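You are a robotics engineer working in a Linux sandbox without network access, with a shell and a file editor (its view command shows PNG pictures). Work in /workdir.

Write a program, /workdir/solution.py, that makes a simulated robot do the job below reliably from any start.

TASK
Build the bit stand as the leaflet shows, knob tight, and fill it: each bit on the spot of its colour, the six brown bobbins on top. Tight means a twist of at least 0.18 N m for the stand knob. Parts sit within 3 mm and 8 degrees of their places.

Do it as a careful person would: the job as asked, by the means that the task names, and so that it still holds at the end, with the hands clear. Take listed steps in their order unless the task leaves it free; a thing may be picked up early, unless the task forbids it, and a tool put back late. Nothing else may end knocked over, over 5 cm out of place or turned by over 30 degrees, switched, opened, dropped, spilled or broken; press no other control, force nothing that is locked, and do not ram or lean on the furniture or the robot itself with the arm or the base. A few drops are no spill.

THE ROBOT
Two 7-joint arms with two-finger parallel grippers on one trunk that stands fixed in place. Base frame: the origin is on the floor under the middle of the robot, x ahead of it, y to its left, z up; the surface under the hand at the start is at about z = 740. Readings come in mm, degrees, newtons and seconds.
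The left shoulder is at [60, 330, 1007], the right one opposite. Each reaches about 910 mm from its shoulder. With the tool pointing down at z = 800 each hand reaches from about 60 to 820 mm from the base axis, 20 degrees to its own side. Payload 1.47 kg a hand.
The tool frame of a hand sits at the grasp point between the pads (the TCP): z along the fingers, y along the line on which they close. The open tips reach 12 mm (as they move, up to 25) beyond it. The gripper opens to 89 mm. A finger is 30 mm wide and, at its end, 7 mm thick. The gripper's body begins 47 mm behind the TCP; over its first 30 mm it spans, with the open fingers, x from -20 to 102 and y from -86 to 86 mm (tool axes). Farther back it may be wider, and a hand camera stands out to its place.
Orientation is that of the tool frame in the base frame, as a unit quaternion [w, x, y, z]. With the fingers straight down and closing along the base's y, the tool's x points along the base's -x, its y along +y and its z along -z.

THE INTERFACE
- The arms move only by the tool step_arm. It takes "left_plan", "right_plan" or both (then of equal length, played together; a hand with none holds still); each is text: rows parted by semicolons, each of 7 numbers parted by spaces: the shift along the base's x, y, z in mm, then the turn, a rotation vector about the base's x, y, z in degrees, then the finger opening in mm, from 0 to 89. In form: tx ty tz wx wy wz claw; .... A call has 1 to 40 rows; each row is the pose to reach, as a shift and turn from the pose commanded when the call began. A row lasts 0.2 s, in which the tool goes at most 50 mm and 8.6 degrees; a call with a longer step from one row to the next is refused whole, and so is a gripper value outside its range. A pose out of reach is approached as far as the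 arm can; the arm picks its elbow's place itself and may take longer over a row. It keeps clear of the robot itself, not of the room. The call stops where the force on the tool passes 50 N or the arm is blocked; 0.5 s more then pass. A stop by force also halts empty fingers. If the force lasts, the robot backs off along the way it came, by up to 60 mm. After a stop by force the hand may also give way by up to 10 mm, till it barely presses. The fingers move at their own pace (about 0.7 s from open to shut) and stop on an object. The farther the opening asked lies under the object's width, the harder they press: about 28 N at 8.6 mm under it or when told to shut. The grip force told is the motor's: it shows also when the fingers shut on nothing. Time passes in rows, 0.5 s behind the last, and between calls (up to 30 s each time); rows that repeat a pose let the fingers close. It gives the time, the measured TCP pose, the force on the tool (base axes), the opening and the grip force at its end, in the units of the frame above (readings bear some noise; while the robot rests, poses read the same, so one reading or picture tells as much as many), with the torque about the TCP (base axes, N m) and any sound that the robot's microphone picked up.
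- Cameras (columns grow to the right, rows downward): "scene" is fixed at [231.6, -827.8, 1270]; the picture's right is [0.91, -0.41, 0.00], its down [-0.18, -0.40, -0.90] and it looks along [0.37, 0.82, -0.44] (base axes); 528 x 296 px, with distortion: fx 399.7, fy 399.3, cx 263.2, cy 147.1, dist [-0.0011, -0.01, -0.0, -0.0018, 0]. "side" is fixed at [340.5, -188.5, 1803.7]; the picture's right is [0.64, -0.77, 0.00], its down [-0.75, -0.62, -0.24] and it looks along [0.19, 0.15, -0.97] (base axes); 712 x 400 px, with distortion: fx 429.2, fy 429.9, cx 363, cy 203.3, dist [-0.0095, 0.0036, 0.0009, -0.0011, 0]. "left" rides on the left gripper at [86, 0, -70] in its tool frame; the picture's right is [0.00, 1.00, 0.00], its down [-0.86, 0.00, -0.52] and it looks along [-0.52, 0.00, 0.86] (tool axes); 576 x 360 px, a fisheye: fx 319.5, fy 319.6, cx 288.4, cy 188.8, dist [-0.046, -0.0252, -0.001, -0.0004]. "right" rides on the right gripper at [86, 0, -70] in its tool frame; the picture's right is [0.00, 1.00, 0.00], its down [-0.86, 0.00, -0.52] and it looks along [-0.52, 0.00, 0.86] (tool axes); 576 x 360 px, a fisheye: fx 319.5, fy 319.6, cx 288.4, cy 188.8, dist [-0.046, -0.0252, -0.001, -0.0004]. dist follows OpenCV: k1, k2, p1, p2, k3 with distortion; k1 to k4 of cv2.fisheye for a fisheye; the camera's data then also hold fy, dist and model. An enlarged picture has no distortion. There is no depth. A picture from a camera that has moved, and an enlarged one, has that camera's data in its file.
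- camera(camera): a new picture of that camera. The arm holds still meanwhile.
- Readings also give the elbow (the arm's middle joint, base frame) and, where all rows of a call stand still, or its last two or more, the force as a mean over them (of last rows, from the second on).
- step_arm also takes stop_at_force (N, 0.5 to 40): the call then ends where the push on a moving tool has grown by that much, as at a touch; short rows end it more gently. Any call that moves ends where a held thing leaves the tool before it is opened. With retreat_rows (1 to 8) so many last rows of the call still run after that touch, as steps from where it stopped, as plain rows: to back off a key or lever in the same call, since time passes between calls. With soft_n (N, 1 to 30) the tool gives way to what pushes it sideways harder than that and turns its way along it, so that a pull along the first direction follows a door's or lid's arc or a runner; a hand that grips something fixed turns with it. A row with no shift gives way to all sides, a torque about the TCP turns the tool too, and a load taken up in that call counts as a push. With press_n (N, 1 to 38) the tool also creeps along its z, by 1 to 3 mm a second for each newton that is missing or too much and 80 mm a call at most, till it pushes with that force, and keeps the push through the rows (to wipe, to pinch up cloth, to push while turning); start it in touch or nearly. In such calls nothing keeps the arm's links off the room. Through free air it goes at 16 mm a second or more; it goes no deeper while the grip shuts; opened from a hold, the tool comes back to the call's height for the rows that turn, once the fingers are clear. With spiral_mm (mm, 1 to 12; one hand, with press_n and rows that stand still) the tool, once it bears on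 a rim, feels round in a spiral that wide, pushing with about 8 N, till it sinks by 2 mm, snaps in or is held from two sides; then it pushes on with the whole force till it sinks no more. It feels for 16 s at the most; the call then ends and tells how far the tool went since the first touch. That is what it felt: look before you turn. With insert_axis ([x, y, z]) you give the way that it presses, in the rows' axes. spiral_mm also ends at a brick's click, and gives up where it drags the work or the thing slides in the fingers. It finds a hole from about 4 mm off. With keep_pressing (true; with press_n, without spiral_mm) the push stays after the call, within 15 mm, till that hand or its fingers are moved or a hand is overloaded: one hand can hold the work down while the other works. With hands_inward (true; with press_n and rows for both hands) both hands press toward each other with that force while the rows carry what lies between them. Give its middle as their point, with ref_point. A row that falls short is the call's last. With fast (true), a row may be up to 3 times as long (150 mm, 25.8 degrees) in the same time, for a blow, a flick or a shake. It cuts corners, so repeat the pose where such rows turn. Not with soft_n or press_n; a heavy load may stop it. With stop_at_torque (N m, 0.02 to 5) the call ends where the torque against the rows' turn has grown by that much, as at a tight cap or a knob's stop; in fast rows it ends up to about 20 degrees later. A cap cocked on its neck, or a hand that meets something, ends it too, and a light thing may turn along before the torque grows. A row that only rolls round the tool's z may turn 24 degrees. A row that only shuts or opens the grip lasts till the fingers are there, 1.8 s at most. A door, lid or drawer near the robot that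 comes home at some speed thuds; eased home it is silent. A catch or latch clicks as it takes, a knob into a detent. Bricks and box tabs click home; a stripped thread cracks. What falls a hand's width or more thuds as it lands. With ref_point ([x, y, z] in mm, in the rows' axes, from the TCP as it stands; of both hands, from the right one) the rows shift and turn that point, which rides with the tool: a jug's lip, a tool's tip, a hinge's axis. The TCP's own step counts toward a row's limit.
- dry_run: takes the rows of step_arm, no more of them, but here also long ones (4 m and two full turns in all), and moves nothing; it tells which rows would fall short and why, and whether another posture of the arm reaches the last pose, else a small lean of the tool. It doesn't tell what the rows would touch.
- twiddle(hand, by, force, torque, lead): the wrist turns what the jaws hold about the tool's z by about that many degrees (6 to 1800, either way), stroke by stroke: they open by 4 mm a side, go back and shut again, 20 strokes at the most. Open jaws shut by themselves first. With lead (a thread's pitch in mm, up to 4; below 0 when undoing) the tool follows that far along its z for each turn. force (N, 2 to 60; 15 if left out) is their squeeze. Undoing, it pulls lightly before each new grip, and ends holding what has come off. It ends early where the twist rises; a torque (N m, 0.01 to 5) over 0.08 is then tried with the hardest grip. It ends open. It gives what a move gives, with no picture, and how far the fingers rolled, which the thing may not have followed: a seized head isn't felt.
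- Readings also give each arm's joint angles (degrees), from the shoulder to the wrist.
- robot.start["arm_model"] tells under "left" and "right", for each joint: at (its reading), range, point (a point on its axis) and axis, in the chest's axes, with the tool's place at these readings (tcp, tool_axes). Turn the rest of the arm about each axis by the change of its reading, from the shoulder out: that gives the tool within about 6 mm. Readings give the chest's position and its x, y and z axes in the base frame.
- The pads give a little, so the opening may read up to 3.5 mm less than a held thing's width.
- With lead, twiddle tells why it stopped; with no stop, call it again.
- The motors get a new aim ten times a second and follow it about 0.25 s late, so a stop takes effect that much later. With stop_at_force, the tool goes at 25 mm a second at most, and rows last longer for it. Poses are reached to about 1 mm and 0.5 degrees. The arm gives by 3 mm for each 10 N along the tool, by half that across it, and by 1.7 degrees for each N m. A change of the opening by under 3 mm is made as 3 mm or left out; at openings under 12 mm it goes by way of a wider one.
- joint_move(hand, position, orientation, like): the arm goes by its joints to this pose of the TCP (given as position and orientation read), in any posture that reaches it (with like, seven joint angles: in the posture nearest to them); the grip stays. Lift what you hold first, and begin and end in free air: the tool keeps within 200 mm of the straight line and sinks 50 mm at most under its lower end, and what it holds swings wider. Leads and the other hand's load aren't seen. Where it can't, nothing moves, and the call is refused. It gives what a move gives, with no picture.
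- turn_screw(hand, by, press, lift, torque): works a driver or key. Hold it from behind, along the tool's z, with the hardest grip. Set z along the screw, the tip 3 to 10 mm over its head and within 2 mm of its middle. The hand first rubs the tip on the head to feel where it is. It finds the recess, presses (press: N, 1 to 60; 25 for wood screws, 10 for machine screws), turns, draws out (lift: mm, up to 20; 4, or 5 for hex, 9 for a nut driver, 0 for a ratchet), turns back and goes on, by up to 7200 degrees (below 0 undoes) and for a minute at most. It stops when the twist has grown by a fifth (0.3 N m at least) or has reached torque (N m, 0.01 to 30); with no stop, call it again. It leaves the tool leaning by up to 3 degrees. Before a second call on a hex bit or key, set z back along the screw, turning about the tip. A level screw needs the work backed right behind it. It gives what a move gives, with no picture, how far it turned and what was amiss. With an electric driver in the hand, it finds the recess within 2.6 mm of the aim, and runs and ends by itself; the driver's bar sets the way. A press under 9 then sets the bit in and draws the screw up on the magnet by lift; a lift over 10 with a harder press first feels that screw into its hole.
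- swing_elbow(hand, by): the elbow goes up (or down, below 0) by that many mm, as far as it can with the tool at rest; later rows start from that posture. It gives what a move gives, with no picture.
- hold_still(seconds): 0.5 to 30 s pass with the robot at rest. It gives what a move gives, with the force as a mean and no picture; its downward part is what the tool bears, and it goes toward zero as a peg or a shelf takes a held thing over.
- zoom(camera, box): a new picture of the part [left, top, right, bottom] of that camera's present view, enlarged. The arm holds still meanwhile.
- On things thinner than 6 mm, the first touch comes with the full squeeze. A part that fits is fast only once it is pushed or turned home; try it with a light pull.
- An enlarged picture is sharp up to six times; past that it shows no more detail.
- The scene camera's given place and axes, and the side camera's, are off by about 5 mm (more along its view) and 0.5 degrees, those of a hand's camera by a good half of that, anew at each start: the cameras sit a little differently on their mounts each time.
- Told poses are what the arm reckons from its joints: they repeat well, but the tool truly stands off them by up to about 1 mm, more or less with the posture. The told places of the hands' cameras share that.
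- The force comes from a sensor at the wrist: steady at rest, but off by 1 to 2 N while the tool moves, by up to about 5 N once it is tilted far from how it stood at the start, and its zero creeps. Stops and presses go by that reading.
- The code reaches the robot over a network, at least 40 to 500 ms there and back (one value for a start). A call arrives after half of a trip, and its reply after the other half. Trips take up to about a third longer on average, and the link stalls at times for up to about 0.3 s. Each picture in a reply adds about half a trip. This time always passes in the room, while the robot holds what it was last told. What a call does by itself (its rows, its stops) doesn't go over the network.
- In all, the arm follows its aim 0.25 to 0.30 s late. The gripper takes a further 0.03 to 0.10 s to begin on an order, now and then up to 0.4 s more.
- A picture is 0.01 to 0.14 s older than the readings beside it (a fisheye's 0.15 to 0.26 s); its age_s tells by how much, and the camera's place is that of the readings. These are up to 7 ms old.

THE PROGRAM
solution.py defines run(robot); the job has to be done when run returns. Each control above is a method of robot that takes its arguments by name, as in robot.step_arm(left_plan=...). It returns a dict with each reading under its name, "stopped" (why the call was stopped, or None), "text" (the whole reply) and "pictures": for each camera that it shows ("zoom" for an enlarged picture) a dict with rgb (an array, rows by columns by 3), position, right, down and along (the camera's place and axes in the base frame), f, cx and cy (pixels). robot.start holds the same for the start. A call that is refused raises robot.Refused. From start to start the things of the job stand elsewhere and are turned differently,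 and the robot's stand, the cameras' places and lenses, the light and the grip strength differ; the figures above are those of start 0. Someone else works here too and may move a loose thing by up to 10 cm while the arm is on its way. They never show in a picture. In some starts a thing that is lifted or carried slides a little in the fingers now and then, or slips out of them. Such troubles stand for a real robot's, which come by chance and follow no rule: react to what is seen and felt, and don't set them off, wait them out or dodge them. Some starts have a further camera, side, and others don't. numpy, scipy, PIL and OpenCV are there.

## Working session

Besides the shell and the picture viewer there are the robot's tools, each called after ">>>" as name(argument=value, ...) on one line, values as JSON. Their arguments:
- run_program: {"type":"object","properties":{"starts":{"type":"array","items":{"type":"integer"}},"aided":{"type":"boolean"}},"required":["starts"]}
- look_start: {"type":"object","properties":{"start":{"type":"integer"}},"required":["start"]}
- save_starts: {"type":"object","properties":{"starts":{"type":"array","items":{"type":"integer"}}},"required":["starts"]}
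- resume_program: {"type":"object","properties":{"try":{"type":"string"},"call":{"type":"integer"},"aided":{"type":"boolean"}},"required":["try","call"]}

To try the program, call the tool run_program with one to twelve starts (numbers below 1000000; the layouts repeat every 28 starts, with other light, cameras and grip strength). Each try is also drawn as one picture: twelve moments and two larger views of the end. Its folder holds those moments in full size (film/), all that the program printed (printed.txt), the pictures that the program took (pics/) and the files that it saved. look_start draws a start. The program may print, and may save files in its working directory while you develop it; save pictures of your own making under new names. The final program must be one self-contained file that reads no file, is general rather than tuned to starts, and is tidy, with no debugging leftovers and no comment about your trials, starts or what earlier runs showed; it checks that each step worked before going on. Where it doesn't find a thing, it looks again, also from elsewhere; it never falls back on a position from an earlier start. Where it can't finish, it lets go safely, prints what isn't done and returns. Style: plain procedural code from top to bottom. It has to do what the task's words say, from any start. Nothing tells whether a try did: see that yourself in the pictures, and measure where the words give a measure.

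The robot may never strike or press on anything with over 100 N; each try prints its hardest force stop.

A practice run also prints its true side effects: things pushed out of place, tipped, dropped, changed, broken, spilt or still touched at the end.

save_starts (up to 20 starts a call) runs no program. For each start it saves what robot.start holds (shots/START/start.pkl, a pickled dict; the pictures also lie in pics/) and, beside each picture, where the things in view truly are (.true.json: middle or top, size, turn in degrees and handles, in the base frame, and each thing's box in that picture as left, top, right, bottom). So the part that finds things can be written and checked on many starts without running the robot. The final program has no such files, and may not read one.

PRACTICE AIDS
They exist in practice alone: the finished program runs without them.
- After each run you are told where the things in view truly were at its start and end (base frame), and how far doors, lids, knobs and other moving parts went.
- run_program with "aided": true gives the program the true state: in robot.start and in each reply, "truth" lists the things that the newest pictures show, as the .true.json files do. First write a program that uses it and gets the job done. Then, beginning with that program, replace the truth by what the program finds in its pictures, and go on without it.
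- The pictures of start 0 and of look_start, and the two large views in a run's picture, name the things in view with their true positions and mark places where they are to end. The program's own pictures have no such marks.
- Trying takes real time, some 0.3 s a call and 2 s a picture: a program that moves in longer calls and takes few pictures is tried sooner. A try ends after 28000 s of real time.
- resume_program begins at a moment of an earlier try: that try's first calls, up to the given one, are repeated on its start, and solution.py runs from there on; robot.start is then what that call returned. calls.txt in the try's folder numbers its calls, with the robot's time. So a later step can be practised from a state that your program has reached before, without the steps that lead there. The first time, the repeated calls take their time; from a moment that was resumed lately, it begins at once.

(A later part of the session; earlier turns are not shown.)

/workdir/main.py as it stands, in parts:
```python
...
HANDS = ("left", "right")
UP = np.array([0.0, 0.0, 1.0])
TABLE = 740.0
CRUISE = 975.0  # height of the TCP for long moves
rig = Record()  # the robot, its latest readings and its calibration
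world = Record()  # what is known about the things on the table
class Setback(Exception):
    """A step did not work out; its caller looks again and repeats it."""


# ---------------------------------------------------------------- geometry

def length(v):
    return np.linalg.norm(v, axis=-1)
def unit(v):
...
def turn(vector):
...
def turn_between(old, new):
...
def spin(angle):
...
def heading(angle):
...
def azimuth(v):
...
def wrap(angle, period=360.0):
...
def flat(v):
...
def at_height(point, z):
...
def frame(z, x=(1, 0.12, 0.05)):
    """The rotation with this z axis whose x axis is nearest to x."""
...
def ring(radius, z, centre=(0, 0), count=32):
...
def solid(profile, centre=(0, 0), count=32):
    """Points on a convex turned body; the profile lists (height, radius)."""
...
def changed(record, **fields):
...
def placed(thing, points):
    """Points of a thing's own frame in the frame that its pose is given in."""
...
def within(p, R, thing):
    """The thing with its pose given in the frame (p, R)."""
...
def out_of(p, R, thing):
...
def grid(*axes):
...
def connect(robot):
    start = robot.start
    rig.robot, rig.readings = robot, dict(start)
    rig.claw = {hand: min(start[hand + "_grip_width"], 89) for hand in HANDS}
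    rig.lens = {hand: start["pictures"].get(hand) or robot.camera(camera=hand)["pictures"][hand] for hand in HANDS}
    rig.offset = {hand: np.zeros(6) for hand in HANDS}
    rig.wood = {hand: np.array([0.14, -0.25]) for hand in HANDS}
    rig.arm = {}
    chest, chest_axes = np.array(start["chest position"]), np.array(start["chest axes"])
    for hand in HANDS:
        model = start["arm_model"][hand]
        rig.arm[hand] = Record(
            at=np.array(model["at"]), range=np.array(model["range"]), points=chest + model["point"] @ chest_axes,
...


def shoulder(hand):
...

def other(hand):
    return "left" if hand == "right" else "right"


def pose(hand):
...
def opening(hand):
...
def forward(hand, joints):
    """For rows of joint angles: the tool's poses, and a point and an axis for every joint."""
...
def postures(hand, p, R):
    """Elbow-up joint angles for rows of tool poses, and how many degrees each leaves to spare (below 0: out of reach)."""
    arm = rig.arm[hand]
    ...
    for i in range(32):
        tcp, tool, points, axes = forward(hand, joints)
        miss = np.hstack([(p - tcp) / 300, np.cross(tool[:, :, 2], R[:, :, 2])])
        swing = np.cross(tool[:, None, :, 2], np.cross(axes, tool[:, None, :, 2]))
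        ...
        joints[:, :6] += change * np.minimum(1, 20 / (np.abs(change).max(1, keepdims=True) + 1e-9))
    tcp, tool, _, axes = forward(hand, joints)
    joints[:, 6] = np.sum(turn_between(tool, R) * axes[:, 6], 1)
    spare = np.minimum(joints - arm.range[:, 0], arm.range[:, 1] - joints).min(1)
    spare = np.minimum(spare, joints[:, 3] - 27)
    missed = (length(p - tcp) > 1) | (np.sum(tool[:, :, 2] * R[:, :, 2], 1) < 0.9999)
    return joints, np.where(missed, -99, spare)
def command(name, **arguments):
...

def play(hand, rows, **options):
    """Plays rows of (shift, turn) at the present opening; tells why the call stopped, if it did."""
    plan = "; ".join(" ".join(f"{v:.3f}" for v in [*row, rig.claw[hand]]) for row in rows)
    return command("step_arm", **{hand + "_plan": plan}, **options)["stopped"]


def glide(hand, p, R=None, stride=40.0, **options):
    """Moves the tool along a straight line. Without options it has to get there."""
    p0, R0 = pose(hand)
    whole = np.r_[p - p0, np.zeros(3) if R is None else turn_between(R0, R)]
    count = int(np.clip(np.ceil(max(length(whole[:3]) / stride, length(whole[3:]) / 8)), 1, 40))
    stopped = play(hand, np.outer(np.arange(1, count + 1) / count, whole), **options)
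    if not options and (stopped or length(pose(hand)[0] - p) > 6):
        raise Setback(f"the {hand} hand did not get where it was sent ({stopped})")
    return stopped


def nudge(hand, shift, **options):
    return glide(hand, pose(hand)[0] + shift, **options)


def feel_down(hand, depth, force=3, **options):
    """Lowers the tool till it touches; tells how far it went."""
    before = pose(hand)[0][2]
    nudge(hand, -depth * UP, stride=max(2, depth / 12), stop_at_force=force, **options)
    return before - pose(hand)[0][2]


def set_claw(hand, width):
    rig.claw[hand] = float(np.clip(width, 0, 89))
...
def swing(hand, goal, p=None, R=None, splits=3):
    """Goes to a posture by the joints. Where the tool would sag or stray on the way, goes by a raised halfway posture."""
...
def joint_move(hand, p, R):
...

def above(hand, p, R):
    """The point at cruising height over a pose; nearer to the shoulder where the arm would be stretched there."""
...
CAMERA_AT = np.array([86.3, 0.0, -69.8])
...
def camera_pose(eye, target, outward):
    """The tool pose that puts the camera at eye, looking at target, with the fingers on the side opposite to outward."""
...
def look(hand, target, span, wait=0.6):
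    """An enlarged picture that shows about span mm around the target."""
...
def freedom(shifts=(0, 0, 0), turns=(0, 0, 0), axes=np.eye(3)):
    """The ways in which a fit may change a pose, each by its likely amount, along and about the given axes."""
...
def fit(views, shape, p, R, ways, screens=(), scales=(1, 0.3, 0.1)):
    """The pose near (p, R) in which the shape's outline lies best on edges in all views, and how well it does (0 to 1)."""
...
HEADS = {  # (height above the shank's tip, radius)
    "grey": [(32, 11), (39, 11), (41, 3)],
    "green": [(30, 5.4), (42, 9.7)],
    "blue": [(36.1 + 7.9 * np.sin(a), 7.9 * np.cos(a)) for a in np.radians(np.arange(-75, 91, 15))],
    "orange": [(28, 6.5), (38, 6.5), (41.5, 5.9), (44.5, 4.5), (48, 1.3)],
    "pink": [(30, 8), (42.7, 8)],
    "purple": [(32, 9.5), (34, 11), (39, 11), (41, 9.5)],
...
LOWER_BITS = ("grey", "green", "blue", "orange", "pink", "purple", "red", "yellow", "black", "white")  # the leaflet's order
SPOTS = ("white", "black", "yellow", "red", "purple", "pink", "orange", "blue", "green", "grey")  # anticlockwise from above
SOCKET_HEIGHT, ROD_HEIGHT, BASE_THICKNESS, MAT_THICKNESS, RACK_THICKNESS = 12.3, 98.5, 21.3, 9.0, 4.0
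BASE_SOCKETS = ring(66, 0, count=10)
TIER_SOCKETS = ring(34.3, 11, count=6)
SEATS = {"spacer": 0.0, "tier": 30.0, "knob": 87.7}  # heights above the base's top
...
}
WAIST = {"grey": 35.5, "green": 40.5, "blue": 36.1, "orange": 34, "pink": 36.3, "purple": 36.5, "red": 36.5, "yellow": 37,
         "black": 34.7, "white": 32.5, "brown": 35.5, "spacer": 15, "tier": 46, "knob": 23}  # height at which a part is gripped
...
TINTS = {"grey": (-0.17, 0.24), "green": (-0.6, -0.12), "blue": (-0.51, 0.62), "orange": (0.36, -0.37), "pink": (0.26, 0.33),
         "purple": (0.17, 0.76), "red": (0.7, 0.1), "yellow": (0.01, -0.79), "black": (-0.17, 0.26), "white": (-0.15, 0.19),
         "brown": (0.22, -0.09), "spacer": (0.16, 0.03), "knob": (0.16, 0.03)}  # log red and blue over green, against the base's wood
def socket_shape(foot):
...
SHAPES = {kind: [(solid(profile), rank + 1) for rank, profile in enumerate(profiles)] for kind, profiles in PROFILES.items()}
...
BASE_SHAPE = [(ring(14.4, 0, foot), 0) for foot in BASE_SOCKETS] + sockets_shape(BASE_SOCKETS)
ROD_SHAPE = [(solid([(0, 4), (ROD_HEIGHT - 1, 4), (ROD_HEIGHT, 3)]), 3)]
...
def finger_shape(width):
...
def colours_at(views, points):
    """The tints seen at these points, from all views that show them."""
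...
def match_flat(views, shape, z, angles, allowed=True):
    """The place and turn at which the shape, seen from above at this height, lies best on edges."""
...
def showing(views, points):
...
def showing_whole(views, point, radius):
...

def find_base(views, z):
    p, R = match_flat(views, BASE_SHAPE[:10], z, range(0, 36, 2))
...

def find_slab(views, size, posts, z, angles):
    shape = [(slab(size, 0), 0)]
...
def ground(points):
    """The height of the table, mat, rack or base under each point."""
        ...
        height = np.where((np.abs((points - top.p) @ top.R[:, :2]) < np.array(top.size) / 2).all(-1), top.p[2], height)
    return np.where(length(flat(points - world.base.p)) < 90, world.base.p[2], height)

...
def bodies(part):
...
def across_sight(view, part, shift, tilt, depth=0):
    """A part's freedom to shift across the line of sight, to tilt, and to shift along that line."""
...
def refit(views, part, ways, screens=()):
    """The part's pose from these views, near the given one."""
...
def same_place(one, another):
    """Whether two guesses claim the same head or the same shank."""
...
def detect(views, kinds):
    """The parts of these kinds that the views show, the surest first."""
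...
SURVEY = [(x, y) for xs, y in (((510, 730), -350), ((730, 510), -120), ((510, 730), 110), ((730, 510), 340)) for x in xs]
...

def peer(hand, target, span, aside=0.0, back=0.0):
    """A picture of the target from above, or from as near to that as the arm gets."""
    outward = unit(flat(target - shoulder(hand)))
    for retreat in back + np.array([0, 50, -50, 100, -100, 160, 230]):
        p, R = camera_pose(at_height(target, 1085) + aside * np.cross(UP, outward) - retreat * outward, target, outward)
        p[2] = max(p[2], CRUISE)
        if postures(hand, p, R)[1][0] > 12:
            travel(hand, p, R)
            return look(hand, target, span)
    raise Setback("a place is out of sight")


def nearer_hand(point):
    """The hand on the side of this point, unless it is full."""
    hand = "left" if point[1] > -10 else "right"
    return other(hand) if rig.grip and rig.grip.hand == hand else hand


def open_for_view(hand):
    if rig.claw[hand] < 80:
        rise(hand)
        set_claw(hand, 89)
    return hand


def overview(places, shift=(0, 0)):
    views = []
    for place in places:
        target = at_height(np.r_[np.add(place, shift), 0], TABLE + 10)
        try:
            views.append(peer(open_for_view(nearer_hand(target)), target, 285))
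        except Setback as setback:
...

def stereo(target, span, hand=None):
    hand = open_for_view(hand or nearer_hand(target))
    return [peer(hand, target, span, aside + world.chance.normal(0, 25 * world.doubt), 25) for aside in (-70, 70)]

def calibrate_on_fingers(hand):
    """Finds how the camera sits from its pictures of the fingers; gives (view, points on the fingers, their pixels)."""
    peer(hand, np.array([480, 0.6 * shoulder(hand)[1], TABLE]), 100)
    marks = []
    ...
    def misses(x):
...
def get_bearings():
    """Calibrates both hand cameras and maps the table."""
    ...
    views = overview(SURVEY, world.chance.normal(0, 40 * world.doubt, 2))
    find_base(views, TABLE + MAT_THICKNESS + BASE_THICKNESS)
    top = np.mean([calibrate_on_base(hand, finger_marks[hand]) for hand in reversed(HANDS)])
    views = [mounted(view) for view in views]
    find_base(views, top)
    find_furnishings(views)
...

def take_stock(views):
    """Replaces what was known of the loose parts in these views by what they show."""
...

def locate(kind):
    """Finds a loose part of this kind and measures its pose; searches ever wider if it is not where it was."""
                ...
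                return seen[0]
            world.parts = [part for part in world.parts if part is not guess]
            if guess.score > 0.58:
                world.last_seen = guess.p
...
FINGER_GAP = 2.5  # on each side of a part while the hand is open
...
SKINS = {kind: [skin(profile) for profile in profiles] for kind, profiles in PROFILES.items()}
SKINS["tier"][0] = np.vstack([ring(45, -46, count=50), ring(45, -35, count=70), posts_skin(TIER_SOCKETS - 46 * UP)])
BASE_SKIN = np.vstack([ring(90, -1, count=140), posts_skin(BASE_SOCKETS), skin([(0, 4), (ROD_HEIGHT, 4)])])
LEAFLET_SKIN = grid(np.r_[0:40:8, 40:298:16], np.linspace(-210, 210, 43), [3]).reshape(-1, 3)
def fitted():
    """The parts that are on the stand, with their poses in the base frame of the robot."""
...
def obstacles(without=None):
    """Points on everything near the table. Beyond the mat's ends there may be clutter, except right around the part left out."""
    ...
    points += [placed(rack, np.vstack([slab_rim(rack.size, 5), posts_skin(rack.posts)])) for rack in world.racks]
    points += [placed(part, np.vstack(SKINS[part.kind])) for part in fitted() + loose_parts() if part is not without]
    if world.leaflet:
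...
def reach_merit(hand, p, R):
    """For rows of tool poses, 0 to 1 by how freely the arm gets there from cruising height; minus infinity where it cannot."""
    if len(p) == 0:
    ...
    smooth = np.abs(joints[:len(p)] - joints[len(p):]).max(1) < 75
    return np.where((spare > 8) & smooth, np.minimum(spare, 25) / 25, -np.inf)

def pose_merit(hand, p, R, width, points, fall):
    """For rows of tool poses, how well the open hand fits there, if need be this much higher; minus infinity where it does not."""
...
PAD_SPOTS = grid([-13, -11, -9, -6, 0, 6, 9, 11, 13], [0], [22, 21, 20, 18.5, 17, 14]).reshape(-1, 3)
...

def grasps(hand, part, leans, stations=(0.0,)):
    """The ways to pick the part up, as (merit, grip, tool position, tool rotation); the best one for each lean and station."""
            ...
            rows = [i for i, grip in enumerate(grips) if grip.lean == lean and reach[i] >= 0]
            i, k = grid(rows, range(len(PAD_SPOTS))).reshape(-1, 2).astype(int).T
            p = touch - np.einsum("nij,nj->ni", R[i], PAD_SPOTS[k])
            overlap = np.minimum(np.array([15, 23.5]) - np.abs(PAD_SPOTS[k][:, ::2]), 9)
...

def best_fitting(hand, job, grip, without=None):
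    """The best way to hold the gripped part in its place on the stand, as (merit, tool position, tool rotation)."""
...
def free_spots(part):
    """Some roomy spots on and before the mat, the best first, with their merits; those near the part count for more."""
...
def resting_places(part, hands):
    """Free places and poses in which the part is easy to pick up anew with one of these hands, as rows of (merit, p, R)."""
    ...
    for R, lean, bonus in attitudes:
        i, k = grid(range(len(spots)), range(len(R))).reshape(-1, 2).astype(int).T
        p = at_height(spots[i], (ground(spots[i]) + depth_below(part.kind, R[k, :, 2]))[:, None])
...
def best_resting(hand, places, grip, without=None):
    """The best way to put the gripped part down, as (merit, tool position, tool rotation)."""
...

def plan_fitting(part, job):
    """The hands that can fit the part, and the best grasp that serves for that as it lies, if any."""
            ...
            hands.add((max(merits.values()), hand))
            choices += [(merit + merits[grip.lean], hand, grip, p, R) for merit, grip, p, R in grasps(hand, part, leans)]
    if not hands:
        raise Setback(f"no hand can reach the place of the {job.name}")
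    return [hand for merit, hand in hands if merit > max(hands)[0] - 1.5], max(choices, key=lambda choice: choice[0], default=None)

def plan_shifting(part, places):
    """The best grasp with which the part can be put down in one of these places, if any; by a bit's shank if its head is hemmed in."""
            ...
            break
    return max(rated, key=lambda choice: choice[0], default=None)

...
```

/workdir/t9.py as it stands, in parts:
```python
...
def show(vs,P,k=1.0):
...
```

```bash
cd /workdir
python - <<'EOF'
def sub(f,old,new):
    s=open(f).read(); assert old in s,(f,old); open(f,'w').write(s.replace(old,new,1))
def cut(f,a,b,new):
    s=open(f).read(); i=s.index(a); j=s.index(b,i) if b else len(s); open(f,'w').write(s[:i]+new+s[j:])
sub('src/a_head.py','''and repeats it."""
''','''and repeats it."""


class Surprise(Setback):
    """The stand, or something else in the hand's way, is not where it was thought to be."""
''')
f='src/b_arm.py'
sub(f,'''    tcp, tool, _, axes = forward(hand, joints)
    joints[:, 6] =''','''    tcp, tool, points, axes = forward(hand, joints)
    joints[:, 6] =''')
sub(f,'''    spare = np.minimum(spare, joints[:, 3] - 27)
''','''    elbow, wrist = ((points[:, i] - shoulder(hand)) * [1, side_of(hand), 1] for i in (3, 5))
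    behind = np.where(elbow[:, 0] < 30, 32 - elbow[:, 1], 99)  # the elbow stays off what is behind and beside the shoulder
    across = (wrist[:, 1] + 580) / 3  # and the wrist off the other arm
    spare = np.min([spare, joints[:, 3] - 27, behind, across], 0)
''')
sub(f,'''def other(hand):''','''def side_of(hand):
    return 1 if hand == "left" else -1


def other(hand):''')
cut(f,'def play(','def nudge(','''def play(hand, rows, **options):
    """Plays rows of (shift, turn) at the present opening; tells why the call stopped, if it did."""
    plan = "; ".join(" ".join(f"{v:.3f}" for v in [*row, rig.claw[hand]]) for row in rows)
    stopped = command("step_arm", **{hand + "_plan": plan}, **options)["stopped"]
    if stopped and "left the tool" in stopped:
        raise Setback("the part slipped out of the fingers")
    return stopped


def arrive(hand, p, stopped):
    if stopped or length(pose(hand)[0] - p) > 6:
        raise Surprise(f"the {hand} hand did not get where it was sent")


def rows_to(hand, p, R=None, stride=40.0):
    p0, R0 = pose(hand)
    whole = np.r_[p - p0, np.zeros(3) if R is None else turn_between(R0, R)]
    count = int(np.clip(np.ceil(max(length(whole[:3]) / stride, length(whole[3:]) / 8)), 1, 40))
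    return np.outer(np.arange(1, count + 1) / count, whole)


def glide(hand, p, R=None, **options):
    """Moves the tool along a straight line."""
    arrive(hand, p, play(hand, rows_to(hand, p, R), **options))


''')
cut(f,'def nudge(','def set_claw(','''def nudge(hand, shift, **options):
    glide(hand, pose(hand)[0] + shift, **options)


def feel_down(hand, depth, force=3, **options):
    """Lowers the tool till it touches; tells how far it went."""
    before = pose(hand)[0]
    play(hand, rows_to(hand, before - depth * UP, stride=max(2, depth / 12)), stop_at_force=force, **options)
    return (before - pose(hand)[0])[2]


''')
cut(f,'def above(',None,'''def above(hand, p, R, share=1.0):
    """The point at this share of the way from a pose up to cruising height; nearer to the shoulder where the arm would be stretched."""
    top = p + share * np.maximum(CRUISE - p[..., 2:], 0) * UP
    low, high = (point - 247 * R[..., 2] - shoulder(hand) for point in (p, top))
    return top - np.clip(length(high) - np.maximum(length(low), 700), 0, 40)[..., None] * unit(flat(high))


def climb(hand, p, R, shares, **options):
    """Follows the way up from a pose, or down to it."""
    points = np.array([above(hand, p, R, share) for share in shares])
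    arrive(hand, points[-1], play(hand, np.c_[points - pose(hand)[0], 0 * points], **options))


def rise(hand):
    if pose(hand)[0][2] < CRUISE - 15:
        climb(hand, *pose(hand), np.linspace(0, 1, 7)[1:])


def park(hand):
    p = np.array([420, 500 * side_of(hand), 1020])
    if length(pose(hand)[0] - p) > 20:
        rise(hand)
        joint_move(hand, p, frame([0.5, 0, -0.86], UP))


def travel(hand, p, R):
    """Goes up, over and carefully down to a pose, with the other arm out of the way unless it is at work."""
    if rig.busy != other(hand):
        park(other(hand))
    rise(hand)
    joint_move(hand, above(hand, p, R), R)
    if p[2] < CRUISE - 1:
        climb(hand, p, R, np.linspace(1, 0, 7)[1:], stop_at_force=5)
''')
sub(f,'''    rig.robot, rig.readings = robot, dict(start)
''','''    rig.robot, rig.readings, rig.grip, rig.busy = robot, dict(start), None, None
''')
sub('src/d_models.py','"pink": [(30, 8), (42.7, 8)]','"pink": [(30, 8), (42, 8), (42.7, 3)]')
sub('src/d_models.py','"pink": 36.3','"pink": 36')

f='src/e_scene.py'
cut(f,'def find_base(','def find_slab(','''def find_base(views, z, leeway):
    """Finds the base by its rim and spots, with its top near this height; their colours tell how it is turned."""
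    p, R = match_flat(views, BASE_SHAPE[:10] + [(ring(BASE_RADIUS, -1, count=90), 0)], z, range(0, 36, 2))
    views = showing(views, p + BASE_SOCKETS)
    p, R, _ = fit(views, BASE_SHAPE, p, R, freedom((2, 2, leeway), (0, 0, 1.5)))
    seen = [colours_at(views, p + R @ foot + ring(11, 0)) for foot in BASE_SOCKETS] if views else [[]]
    if min(map(len, seen)) == 0:
        raise Setback("the base is not in sight")
    seen = np.array([np.median(tints, 0) for tints in seen])
    R = R @ spin(36 * np.argmin([length(np.roll(seen, -k, 0) - [TINTS[colour] for colour in SPOTS]).sum() for k in range(10)]))
    screens = [body for job in world.jobs if job.done for body in bodies(out_of(p, R, job))]
    p, R, score = fit(views, BASE_SHAPE, p, R, freedom((0.5, 0.5, 0), (0, 0, 0.5)), screens, scales=(1, 0.3))
    if score < 0.35:
        raise Setback("the base is not in sight")
    world.base = Record(p=p, R=R)


''')
sub(f,'length(flat(points - world.base.p)) < 90,','length(flat(points - world.base.p)) < BASE_RADIUS,')
sub('src/d_models.py','SOCKET_HEIGHT, ROD_HEIGHT, BASE_THICKNESS, MAT_THICKNESS, RACK_THICKNESS = 12.3, 98.5, 21.3, 9.0, 4.0','BASE_RADIUS, BASE_THICKNESS, SOCKET_HEIGHT, ROD_HEIGHT, THREAD_PITCH = 90.0, 21.3, 12.3, 98.5, 1.25\nMAT_THICKNESS, RACK_THICKNESS = 9.0, 4.0')
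sub('src/g_plan.py','ring(90, -1, count=140)','ring(BASE_RADIUS, -1, count=140)')

f='src/f_survey.py'
cut(f,'def peer(','def overview(','''def peer(hand, target, span, aside=0.0, back=0.0):
    """A picture of the target from above, or from as near to that as the arm gets."""
    outward = unit(flat(target - shoulder(hand)))
    eye = at_height(target, 1085) + aside * np.cross(UP, outward) - back * outward
    choices = sorted(grid([0, 50, -50, 100, -100, 160, 230], [0, 60, -60, 120, -120]).reshape(-1, 2), key=length)
    p, R = map(np.array, zip(*[camera_pose(eye - retreat * outward, target, spin(roll) @ outward) for retreat, roll in choices]))
    p[:, 2] = np.maximum(p[:, 2], CRUISE)
    for i in np.flatnonzero(postures(hand, p, R)[1] > 12)[:1]:
        travel(hand, p[i], R[i])
        return look(hand, target, span)
    raise Setback("a place is out of sight")


def hand_for_view(point):
    """The hand that holds something; else the one on the side of this point, opened wide."""
    if rig.grip:
        return rig.grip.hand
    return open_wide("left" if point[1] > -10 else "right")


def open_wide(hand):
    if rig.claw[hand] < 80:
        rise(hand)
        set_claw(hand, 89)
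    return hand


''')
sub(f,'open_for_view(nearer_hand(target))','hand_for_view(target)')
sub(f,'''def stereo(target, span, hand=None):
    hand = open_for_view(hand or nearer_hand(target))
''','''def stereo(target, span):
    hand = hand_for_view(target)
''')
sub(f,'    open_for_view(hand)\n','    open_wide(hand)\n')
sub(f,'np.array([480, 0.6 * shoulder(hand)[1], TABLE])','np.array([520, 0.7 * shoulder(hand)[1], TABLE])')
sub(f,'find_base(views, TABLE + MAT_THICKNESS + BASE_THICKNESS)','find_base(views, TABLE + MAT_THICKNESS + BASE_THICKNESS, 3)')
sub(f,'find_base(views, top)','find_base(views, top, 0.3)')
cut(f,'def take_stock(','def locate(','''def find_stand():
    """Finds the base anew around its last place, or else anywhere on the table; gives the views that show it."""
    top = world.base.p[2]
    try:
        views = stereo(world.base.p, 320)
        find_base(views, top, 0)
    except Setback:
        views = overview(SURVEY, world.chance.normal(0, 30, 2))
        find_base(views, top, 0)
    world.stand_known = True
    return views


def take_stock(views):
    """Replaces what was known of the loose parts in these views by what they show."""
    wanted = {job.kind for job in world.jobs if not job.done}
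    seen = [part for part in detect(views, wanted) if not any(same_place(part, done) for done in fitted() if done.kind == part.kind)]
    for part in seen:
        floor = np.vstack(bodies(part))
        gap = np.min(floor[:, 2] - ground(floor))
        part.p = part.p - UP * gap * (gap < 2.5)
        part.score -= 0.04 * sum(kind == part.kind and length(flat(part.p - p)) < 10 for kind, p in world.misses)
    unseen = [part for part in world.parts if not showing_whole(views, part.p, 25) and not any(same_place(part, new) for new in seen)]
    world.parts = sorted(seen + unseen, key=lambda part: -part.score)
    return sorted(seen, key=lambda part: -part.score)


def loose_parts():
    """The surest guesses, as many of each kind as are neither fitted nor held."""
    left = [job.kind for job in world.jobs if not job.done]
    counts = {kind: left.count(kind) - bool(rig.grip and rig.grip.kind == kind) for kind in left}
    return [part for kind, count in counts.items() for part in [part for part in world.parts if part.kind == kind][:count]]


def forget(part):
    world.parts = [known for known in world.parts if known is not part]


''')
sub(f,'''            world.parts = [part for part in world.parts if part is not guess]
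''','''            forget(guess)
''')

f='src/g_plan.py'
sub(f,'''    return np.where((spare > 8) & smooth, np.minimum(spare, 25) / 25, -np.inf)''','''    bent = np.minimum(np.abs(joints[:len(p), 5]), 15) / 15  # a straight wrist makes small moves unsteady
    return np.where((spare > 8) & smooth, np.minimum(spare, 25) / 25 + bent, -np.inf)''')
sub(f,'"""For rows of tool poses, 0 to 1 by how freely','"""For rows of tool poses, 0 to 2 by how freely')
sub(f,'''    points += [placed(part, np.vstack(SKINS[part.kind]))''','''    points += [snag + ring(20, 0) for snag in world.snags]
    points += [placed(part, np.vstack(SKINS[part.kind]))''')
sub(f,'''def grasps(hand, part, leans, stations=(0.0,)):''','''def grasps(hand, part, leans, stations=(0.0,), spots=PAD_SPOTS):''')
s=open(f).read(); i=s.index('def grasps('); j=s.index('def best_fitting(')
body=s[i:j].replace('len(PAD_SPOTS)','len(spots)').replace('PAD_SPOTS[k','spots[k'); open(f,'w').write(s[:i]+body+s[j:])
sub(f,'''            choices += [(merit + merits[grip.lean], hand, grip, p, R) for merit, grip, p, R in grasps(hand, part, leans)]
''','''            spots = PAD_SPOTS[PAD_SPOTS[:, 0] < -5] if part.kind == "spacer" else PAD_SPOTS  # the rod must pass behind the hand
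            choices += [(merit + best_fitting(hand, job, grip, part)[0], hand, grip, p, R)
                        for merit, grip, p, R in grasps(hand, part, leans, spots=spots)]
''')
sub(f,'''    return [hand for merit, hand in hands if merit > max(hands)[0] - 1.5], max(choices, key=lambda choice: choice[0], default=None)''','''    return [hand for merit, hand in hands if merit > max(hands)[0] - 1.5], best_of(choices)''')
sub(f,'''    return max(rated, key=lambda choice: choice[0], default=None)''','''    return best_of(rated)''')
sub(f,'''def plan_fitting(''','''def best_of(choices):
    """Of choices that begin with their merit, the rest of the best feasible one, or None."""
    best = max(choices, key=lambda choice: choice[0], default=[-np.inf])
    return best[1:] if best[0] > -np.inf else None


def plan_fitting(''')
open(f,'a').write('''

def shut_hand_at(points, R):
    """For rows of tool rotations, the tool positions that put the lowest place of the shut fingers on these points."""
    tips = np.vstack([points for points, _ in finger_shape(0)]) @ R.transpose(0, 2, 1)
    lowest = tips[..., 2:] < tips[..., 2:].min(1, keepdims=True) + 0.5
    return points - np.sum(tips * lowest, 1) / lowest.sum(1)


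def plan_steadying(hand):
    """The tool pose from which the shut fingers can press on the rim of the base, on this hand's side."""
    angle, lean, roll = grid(np.arange(18, 360, 36), [35, 50], [0, 90, 180, 270]).reshape(-1, 3).T
    outward = heading(angle) @ world.base.R.T
    R = frame(-outward * np.tan(np.radians(lean))[:, None] - UP, UP) @ spin(roll)
    p = shut_hand_at(world.base.p + (BASE_RADIUS - 8) * outward + 6 * UP, R)
    merit = pose_merit(hand, p, R, 0, obstacles(), 0)[0] + 5 * outward @ unit([-0.3, side_of(hand), 0])
    if merit.max() == -np.inf:
        raise Setback("the base cannot be held")
    return p[merit.argmax()], R[merit.argmax()]


def plan_shove(part):
    """A stroke of the shut fingers that pushes a hemmed-in part to where it has more room, as (hand, start, rotation, stroke)."""
    others, own = obstacles(without=part), placed(part, np.vstack(SKINS[part.kind]))
    near = others[(length(flat(others - part.p)) < 120) & (others[:, 2] > own[:, 2].min() + 3)]
    near = np.vstack([near, part.p + 1000 * UP + [200, 0, 0]])
    choices = []
    for way in heading(np.arange(0, 360, 15)):
        room = [length(flat(near[:, None] - own[::5] - k * way)).min() for k in (0, 6, 15, 30)]
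        if min(room[1:]) < min(room[0], 2) - 0.5:
            continue
        lean, roll = grid([-15, 0, 15, 30], [0, 90, 180, 270]).reshape(-1, 2).T
        R = frame(np.outer(np.tan(np.radians(lean)), way) - UP, way) @ spin(roll)
        head = placed(part, SKINS[part.kind][-1])
        behind = part.p + (((head - part.p) @ way).min() - 4 - np.where(roll % 180, 12, 18))[:, None] * way
        p = shut_hand_at(at_height(behind, own[:, 2].min() + 2.5), R)
        for hand in HANDS:
            start, raised = pose_merit(hand, p, R, 0, np.vstack([others, own]), 4)
            merit = start + np.min([pose_merit(hand, raised + k * way, R, 0, others, 0)[0] for k in (12, 24, 36)], 0)
            i = merit.argmax()
            choices.append((merit[i] + min(room[-1], 20) / 3 + world.chance.normal(0, world.doubt), hand, raised[i], R[i], 36 * way))
    return best_of(choices)
''')
EOF
cat > src/h_act.py <<'EOF'


# ---------------------------------------------------------------- picking up and putting down

HOVER = 32.0  # height above a grasp from which the part is measured once more


def aligned(R, axis, wanted):
    """The rotation R, turned by the least amount that brings the axis onto the wanted one."""
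    return Rotation.align_vectors([wanted], [axis])[0].as_matrix() @ R


def angle_between(one, another):
    return np.degrees(np.arccos(np.clip(one @ another, -1, 1)))


def look_at(hand, part):
    middle = part.p - 16 * part.R[:, 2] * (part.kind not in ("spacer", "knob"))
    return look(hand, middle, 130 if part.kind == "tier" else 72)


def ready(hand, width):
    rise(hand)
    set_claw(hand, width)


def hover_over(part, hand, grip, p, R):
    """Brings the open hand over a grasp and measures the part from there."""
    ready(hand, grip.width + 2 * FINGER_GAP)
    travel(hand, p + HOVER * UP, R)
    if (R @ grip.R)[:, 2] @ part.R[:, 2] < 0:
        part = changed(part, R=part.R @ turn([180, 0, 0]))
    view, seen = look_at(hand, part), part
    for tilt in (5, 2):
        ways = np.vstack([freedom((tilt / 2, tilt / 2, 0.7)), freedom(turns=(tilt, tilt, 2 * (part.kind == "tier")), axes=seen.R)])
        seen = refit([view], seen, ways)
    if seen.score < 0.4 or length(seen.p - part.p) > 10:
        raise Setback(f"the {part.kind} part is not where it was")
    return seen


def pick(part, hand, grip):
    """From just above the part: lowers the hand around it, grips it and lifts it."""
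    R = pose(hand)[1]
    R = aligned(R, R @ grip.R[:, 2], part.R[:, 2])
    p = part.p - R @ grip.p
    glide(hand, p + HOVER * UP, R)
    feel_down(hand, pose(hand)[0][2] - p[2])
    held = within(*pose(hand), part)
    x, _, z = held.p + grip.station * held.R[:, 2]
    if abs(x) > 15 or z > 23.5 or pose(hand)[0][2] > p[2] + 5:
        raise Surprise(f"the fingers met something beside the {part.kind} part")
    held.p[1] = -grip.station * held.R[1, 2]
    set_claw(hand, 0)
    rig.grip = changed(grip, hand=hand, p=held.p, R=held.R)
    nudge(hand, 50 * UP)
    check_grip(leeway=1.2)


def held_part(view=None):
    return out_of(*((view.tcp, view.tool) if view else pose(rig.grip.hand)), rig.grip)


def lower_end(part):
    return part.p - WAIST[part.kind] * part.R[:, 2]


def still_held():
    return opening(rig.grip.hand) > rig.grip.width - 7


def check_grip(view=None, leeway=0.15):
    """Makes sure that the part is still in the fingers, and measures how it sits there, also if it has slid."""
    grip = rig.grip
    if not still_held():
        raise Setback(f"the {grip.kind} part is not in the fingers")
    view = view or look_at(grip.hand, held_part())
    part = held_part(view)
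    seen = refit([view], part, across_sight(view, part, leeway, 2.5 * leeway, leeway))
    for shift, tilt in ((1.5, 4), (4, 10))[:1 + (seen.score < 0.55)]:
        slid = refit([view], part, across_sight(view, part, shift, tilt, shift))
        if slid.score > seen.score + 0.06:
            seen = slid
    if seen.score < 0.3:
        raise Setback(f"the {grip.kind} part is not to be seen in the fingers")
    held = within(view.tcp, view.tool, seen)
    rig.grip = changed(grip, p=held.p, R=held.R)


def release():
    """Opens the fingers a little; gives the part as it was let go."""
    part = held_part()
    rig.grip, world.last_seen = None, part.p
    set_claw(part.hand, part.width + 2 * FINGER_GAP)
    return part


def put_down(hands):
    """Lays the held part on a free place, so that one of these hands can pick it up for fitting."""
    hand = rig.grip.hand
    for _ in range(3):
        merit, p, R = best_resting(hand, resting_places(held_part(), hands), rig.grip)
        if merit == -np.inf:
            break
        try:
            travel(hand, p + 15 * UP, R)
            if feel_down(hand, 17, force=2) > 7:
                part = release()
                world.parts.insert(0, Record(kind=part.kind, p=part.p, R=part.R, score=0.9))
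                return rise(hand)
        except Surprise:
            find_stand()
        world.snags.append(p + R @ rig.grip.p)
    raise Setback(f"the {rig.grip.kind} part cannot be put down as it is held")


def shove(part, hand, p, R, stroke):
    ready(hand, 0)
    travel(hand, p, R)
    play(hand, rows_to(hand, p + stroke, stride=3), stop_at_force=4)
    nudge(hand, -3 * unit(stroke))
    rise(hand)
    world.last_seen = part.p = part.p + 0.6 * stroke


def let_go():
    """After a setback: sets down what a hand may still hold, and takes the hands up."""
    rig.busy = None
    if rig.grip and still_held():
        hand = rig.grip.hand
        try:
            put_down(HANDS)
        except Setback as setback:
            print("setting it down as it is:", setback)
    if rig.grip and still_held():
        try:
            travel(hand, at_height(free_spots(held_part())[0][0], world.table + 130), pose(hand)[1])
        except Setback as setback:
            print("setting it down right here:", setback)
        feel_down(hand, pose(hand)[0][2] - world.table - 15, force=2)
        release()
    if rig.grip:
        world.last_seen, rig.grip = pose(rig.grip.hand)[0], None
    for hand in HANDS:
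        rise(hand)


# ---------------------------------------------------------------- fitting parts to the stand

def seat_of(job):
    return out_of(world.base.p, world.base.R, job)


def upright_at(point, R, tolerance=0.0):
    """The tool pose, near the rotation R, that holds the part upright with its lower end at this point."""
    axis = R @ rig.grip.R[:, 2]
    if angle_between(axis, UP) > tolerance:
        R = aligned(R, axis, UP)
    return point - R @ lower_end(rig.grip), R


def steer(point, **options):
    """Takes the held part's lower end to a point nearby."""
    hand = rig.grip.hand
    p, R = upright_at(point, pose(hand)[1], 1.5)
    if length(turn_between(pose(hand)[1], R)) > 10:
        raise Surprise(f"the {rig.grip.kind} part has turned in the fingers")
    glide(hand, p, R, **options)


def screens_in(view, but=None):
    parts = [part for part in fitted() if part.kind != but] + ([held_part(view)] if rig.grip else [])
    return [body for part in parts for body in bodies(part)] + [placed(world.base, ROD_SHAPE[0][0])]


def sight_stand(views, on_tier, base):
    """The base's pose from these views of its sockets or of the tier's, near the given pose."""
    mount, shape = base, BASE_SHAPE
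    if on_tier:
        mount, shape = out_of(base.p, base.R, next(job for job in world.jobs if job.kind == "tier")), SHAPES["tier"]
    p, R, score = fit(views, shape, mount.p, mount.R, freedom((2, 2, 0.8), (0, 0, 1.2)), screens_in(views[-1], "tier" if on_tier else None))
    if score < 0.35:
        raise Surprise("the stand is not where it was")
    base = out_of(p, R, within(mount.p, mount.R, base))
    world.base = Record(p=at_height(base.p, world.base.p[2]), R=base.R)
    return base


def insert_bit(job, R):
    """Steers the held bit's tip over its socket by sight and pushes it home; gives its seat as it was sighted."""
    hand, on_tier = rig.grip.hand, job.kind == "brown"
    socket = lower_end(job) + (SOCKET_HEIGHT - 0.3) * UP
    travel(hand, *upright_at(placed(world.base, socket) + 42 * UP, R))
    first = look(hand, placed(world.base, socket) + 25 * UP, 150)
    check_grip(first)
    base = sight_stand([first], on_tier, world.base)
    mouth = placed(base, socket)
    steer(mouth + 6 * UP, stop_at_force=4)
    pushes = 0
    for attempt in range(12):
        view = look(hand, mouth + 18 * UP, 80)
        check_grip(view)
        if attempt == 0:
            base = sight_stand([first, view], on_tier, base)
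            mouth = placed(base, socket)
        ways = freedom((0.7, 0.7, 0), axes=frame(mouth - view.eye))
        mouth, _, score = fit([view], socket_shape(-SOCKET_HEIGHT * UP), mouth, np.eye(3), ways, bodies(held_part(view)), (1, 0.3))
        if score < 0.3:
            raise Surprise("the socket is not where it was")
        aim = mouth + (0, 0, 2, -2, 1, -1, 3, -3)[pushes % 8] * unit(flat(mouth - view.eye))
        miss = length(flat(aim - lower_end(held_part())))
        if miss > 0.4:
            steer(aim + 4 * UP)
        if miss > 1.5 or length(flat(aim - lower_end(held_part()))) > 0.9:
            continue
        pushes += 1
        feel_down(hand, (lower_end(held_part()) - mouth)[2] + SOCKET_HEIGHT + 3, force=9)
        sunk = (mouth - lower_end(held_part()))[2]
        if sunk > 5:
            return changed(job, p=mouth - socket + job.p, R=np.eye(3))
        if sunk < 1.5:
            # The tip stands on the rim, so it is where its line of sight meets the rim's level.
            ray = unit(lower_end(held_part()) - pose(hand)[0] - pose(hand)[1] @ CAMERA_AT)
            rig.grip.p += np.clip(sunk / -ray[2], -3, 3) * -ray @ pose(hand)[1]
        nudge(hand, (sunk + 4) * UP)
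    raise Setback(f"the {job.name} does not go into its socket")


def find_rod(job, R):
    """Sights the top of the rod from two sides, past the held part; gives where it is."""
    hand, top = rig.grip.hand, world.base.p + ROD_HEIGHT * UP
    p, R = upright_at(top + 22 * UP, R)
    stations = p - unit(flat(R[:, 0])) * (55 if job.kind == "tier" else 10) + np.outer([-50, -25, 0, 25, 50], R[:, 1])
    stations = stations[postures(hand, stations, np.array([R] * 5))[1] > 5][:4]
    if len(stations) < 2:
        raise Setback("the rod cannot be sighted from here")
    travel(hand, stations[0], R)
    views = [look(hand, top - 25 * UP, 90)]
    glide(hand, stations[-1], R)
    views.append(look(hand, top - 25 * UP, 90))
    parts = [changed(part, p=part.p - world.base.p) for part in fitted() if part.kind in SEATS]
    shape = ROD_SHAPE + [(body, 4) for part in parts for body in bodies(part)[:2]]
    foot, _, score = fit(views, shape, world.base.p, np.eye(3), freedom((2.5, 2.5, 1)), bodies(held_part(views[-1])))
    if score < 0.35:
        raise Surprise("the stand is not where it was")
    world.base.p = at_height(foot, world.base.p[2])
    return foot + ROD_HEIGHT * UP


def set_on_rod(job, R):
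    """Brings the held part's hole down over the top of the rod; gives where that top is."""
    top = find_rod(job, R)
    steer(top + 15 * UP)
    check_grip()
    steer(top + 6 * UP)
    if length(flat(top - lower_end(held_part()))) > 0.5:
        steer(top + 5 * UP)
    feel_down(rig.grip.hand, 20)
    return top


def slide_down_rod(job, R):
    hand, top = rig.grip.hand, set_on_rod(job, R)
    if (top - lower_end(held_part()))[2] < 5:
        play(hand, np.zeros((2, 6)), press_n=8, spiral_mm=5, insert_axis=[0, 0, -1])
    if (top - lower_end(held_part()))[2] < 5:
        raise Surprise(f"the {job.name} does not go onto the rod")
    seat = changed(job, p=top - ROD_HEIGHT * UP + job.p, R=held_part().R)
    feel_down(hand, (held_part().p - seat.p)[2] + 2, force=6, soft_n=4)
    return seat


def twist_on(hand):
    return rig.readings[hand + "_moment"][2]


def screw_on_knob(job, R):
    """Runs the knob down the thread, then tightens it while the other hand holds the base."""
    hand, helper, grip = rig.grip.hand, other(rig.grip.hand), rig.grip
    top = set_on_rod(job, R)
    seat = changed(job, p=top - ROD_HEIGHT * UP + job.p, R=np.eye(3))
    for _ in range(6):
        if command("twiddle", hand=hand, by=1800, force=15, torque=0.05, lead=THREAD_PITCH)["stopped"]:
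            break
    rig.claw[hand], rig.busy = opening(hand), hand
    seat.p = at_height(held_part().p, seat.p[2])
    world.base.p = at_height(seat.p, world.base.p[2])
    ready(helper, 0)
    travel(helper, *plan_steadying(helper))
    feel_down(helper, 10)
    play(helper, np.zeros((4, 6)), press_n=15, insert_axis=[0, 0, -1], keep_pressing=True)
    set_claw(hand, 0)
    for _ in range(4):
        stopped = play(hand, np.outer(np.arange(1, 21), [0, 0, 0, 0, 0, -1]), stop_at_torque=0.25)
        if stopped:
            break
    rise(helper)
    rig.busy = None
    return seat


def seen_in_seat(view, seat):
    """The part as the view shows it at or above its seat, or None if it is not there."""
    turns = (1.5, 1.5, 5 * (seat.kind == "tier"))
    ways = np.vstack([freedom((0.6, 0.6, 2.5)), freedom(turns=turns)])
    screens = [solid([(-1, 4.9), (SOCKET_HEIGHT, 4.9)]) + lower_end(seat)] * (seat.kind in HEADS)
    seen = max((refit([view], changed(seat, p=seat.p + lift * UP), ways, screens) for lift in (0, 5)), key=lambda part: part.score)
    if seen.score > 0.4 and length(flat(seen.p - seat.p)) < 3.5:
        return seen


def fit_part(job):
    """Puts the held part in its place, lets go, and looks whether it sits there; pushes it again if it stands high."""
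    hand, width = rig.grip.hand, rig.grip.width
    way = {"spacer": slide_down_rod, "tier": slide_down_rod, "knob": screw_on_knob}.get(job.kind, insert_bit)
    for attempts_left in (2, 1, 0):
        merit, _, R = best_fitting(hand, job, rig.grip)
        if merit == -np.inf:
            raise Setback(f"the {job.name} cannot be fitted as it is held")
        try:
            seat = way(job, R)
            break
        except Surprise as surprise:
            if not attempts_left:
                raise
            print(f"{job.name}: {surprise}")
            find_stand()
    release()
    for force in (12, 18, None):
        nudge(hand, 25 * UP)
        seen = seen_in_seat(look_at(hand, seat), seat)
        if not seen or (seen.p - seat.p)[2] < 1.8 or job.kind == "knob" or not force:
            break
        feel_down(hand, 23)
        set_claw(hand, 0)
        feel_down(hand, (seen.p - seat.p)[2] + 3, force=force)
        set_claw(hand, width + 2 * FINGER_GAP)
    rise(hand)
    if not seen or abs(seen.p - seat.p)[2] > 2.2:
        raise Surprise(f"the {job.name} is not in its place")
    mark_done(job, seen)


def mark_done(job, seen):
    if job.kind == "tier":
        job.R = spin(wrap(azimuth(world.base.R.T @ seen.R[:, 0]), 60))
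        for bobbin, foot in zip([job for job in world.jobs if job.kind == "brown"], TIER_SOCKETS):
            bobbin.p = at_height(job.R @ foot, bobbin.p[2])
    job.done, world.last_seen = True, None
EOF
cat > src/i_job.py <<'EOF'


# ---------------------------------------------------------------- the job

def list_jobs():
    """The leaflet's parts with their steps, each with its pose in the base's own frame."""
    jobs = [Record(kind=colour, name=colour + " bit", step=i // 5, p=BASE_SOCKETS[SPOTS.index(colour)] + 0.3 * UP)
            for i, colour in enumerate(LOWER_BITS)]
    jobs += [Record(kind=kind, name=kind, step=2 + i, p=height * UP) for i, (kind, height) in enumerate(SEATS.items())]
    jobs += [Record(kind="brown", name="brown bobbin", step=5, p=foot + (SEATS["tier"] + 0.3) * UP) for foot in TIER_SOCKETS]
    return [changed(job, p=job.p + WAIST[job.kind] * UP, R=np.eye(3), done=False, rounds=0, setbacks=0) for job in jobs]


def make_room(part):
    """Frees a hemmed-in part: lays a loose neighbour aside, or else shoves the part itself."""
    own = placed(part, np.vstack(SKINS[part.kind]))[::5]
    gaps = [(length(placed(near, np.vstack(SKINS[near.kind]))[::5, None] - own).min(), near) for near in loose_parts() if near is not part]
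    for gap, near in sorted(gaps, key=lambda entry: entry[0]):
        grasp = gap < 15 and plan_shifting(near, resting_places(near, HANDS))
        if grasp:
            seen = hover_over(near, *grasp)
            forget(near)
            pick(seen, *grasp[:2])
            put_down(HANDS)
            world.last_seen = None
            return
    stroke = plan_shove(part)
    if not stroke:
        raise Setback(f"the {part.kind} part is hemmed in")
    shove(part, *stroke)


def work_on(job):
    """One round of a job: its part is either fitted, or laid out so that it can be gripped for fitting."""
    part = locate(job.kind)
    for _ in range(3):
        hands, fitting = plan_fitting(part, job)
        grasp = fitting or plan_shifting(part, resting_places(part, hands))
        if not grasp:
            return make_room(part)
        world.last_seen = part.p
        world.misses.append((part.kind, part.p))
        seen = hover_over(part, *grasp)
        as_planned = length(seen.p - part.p) < 3.5 and abs(seen.R[:, 2] @ part.R[:, 2]) > np.cos(np.radians(8))
        part.p, part.R = seen.p, seen.R
        if as_planned:
            break
    pick(part, *grasp[:2])
    forget(part)
    world.misses.pop()
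    if fitting:
        fit_part(job)
    else:
        put_down(hands)


def do_step(jobs):
    """Does the jobs of one step; one that keeps failing waits for the others. Tells whether all got done."""
    last = None
    while True:
        waiting = [job for job in jobs if not job.done and job.rounds < 14]
        if not waiting:
            return all(job.done for job in jobs)
        job = min(waiting, key=lambda job: (job.setbacks // 3, -seat_of(job).p[0] * (job.kind == "brown")))
        if job is not last:
            world.last_seen, last = None, job
        job.rounds += 1
        world.doubt = min(0.3 * job.setbacks, 1.5)
        try:
            if not world.stand_known:
                find_stand()
            work_on(job)
        except Setback as setback:
            print(f"{job.name}: {setback}")
            job.setbacks += 1
            world.stand_known &= not isinstance(setback, Surprise)
            let_go()


def run(robot):
    connect(robot)
    world.jobs, world.parts, world.misses, world.snags = list_jobs(), [], [], []
    world.doubt, world.chance, world.stand_known = 0.0, np.random.default_rng(0), True
    get_bearings()
    for step in sorted({job.step for job in world.jobs}):
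        if not do_step([job for job in world.jobs if job.step == step]):
            break
    for hand in HANDS:
        park(hand)
    for job in world.jobs:
        if not job.done:
            print("not done:", job.name)
EOF
python build.py; python -m pyflakes main.py 2>&1 | head
```

```text
python3.13: No module named pyflakes
```

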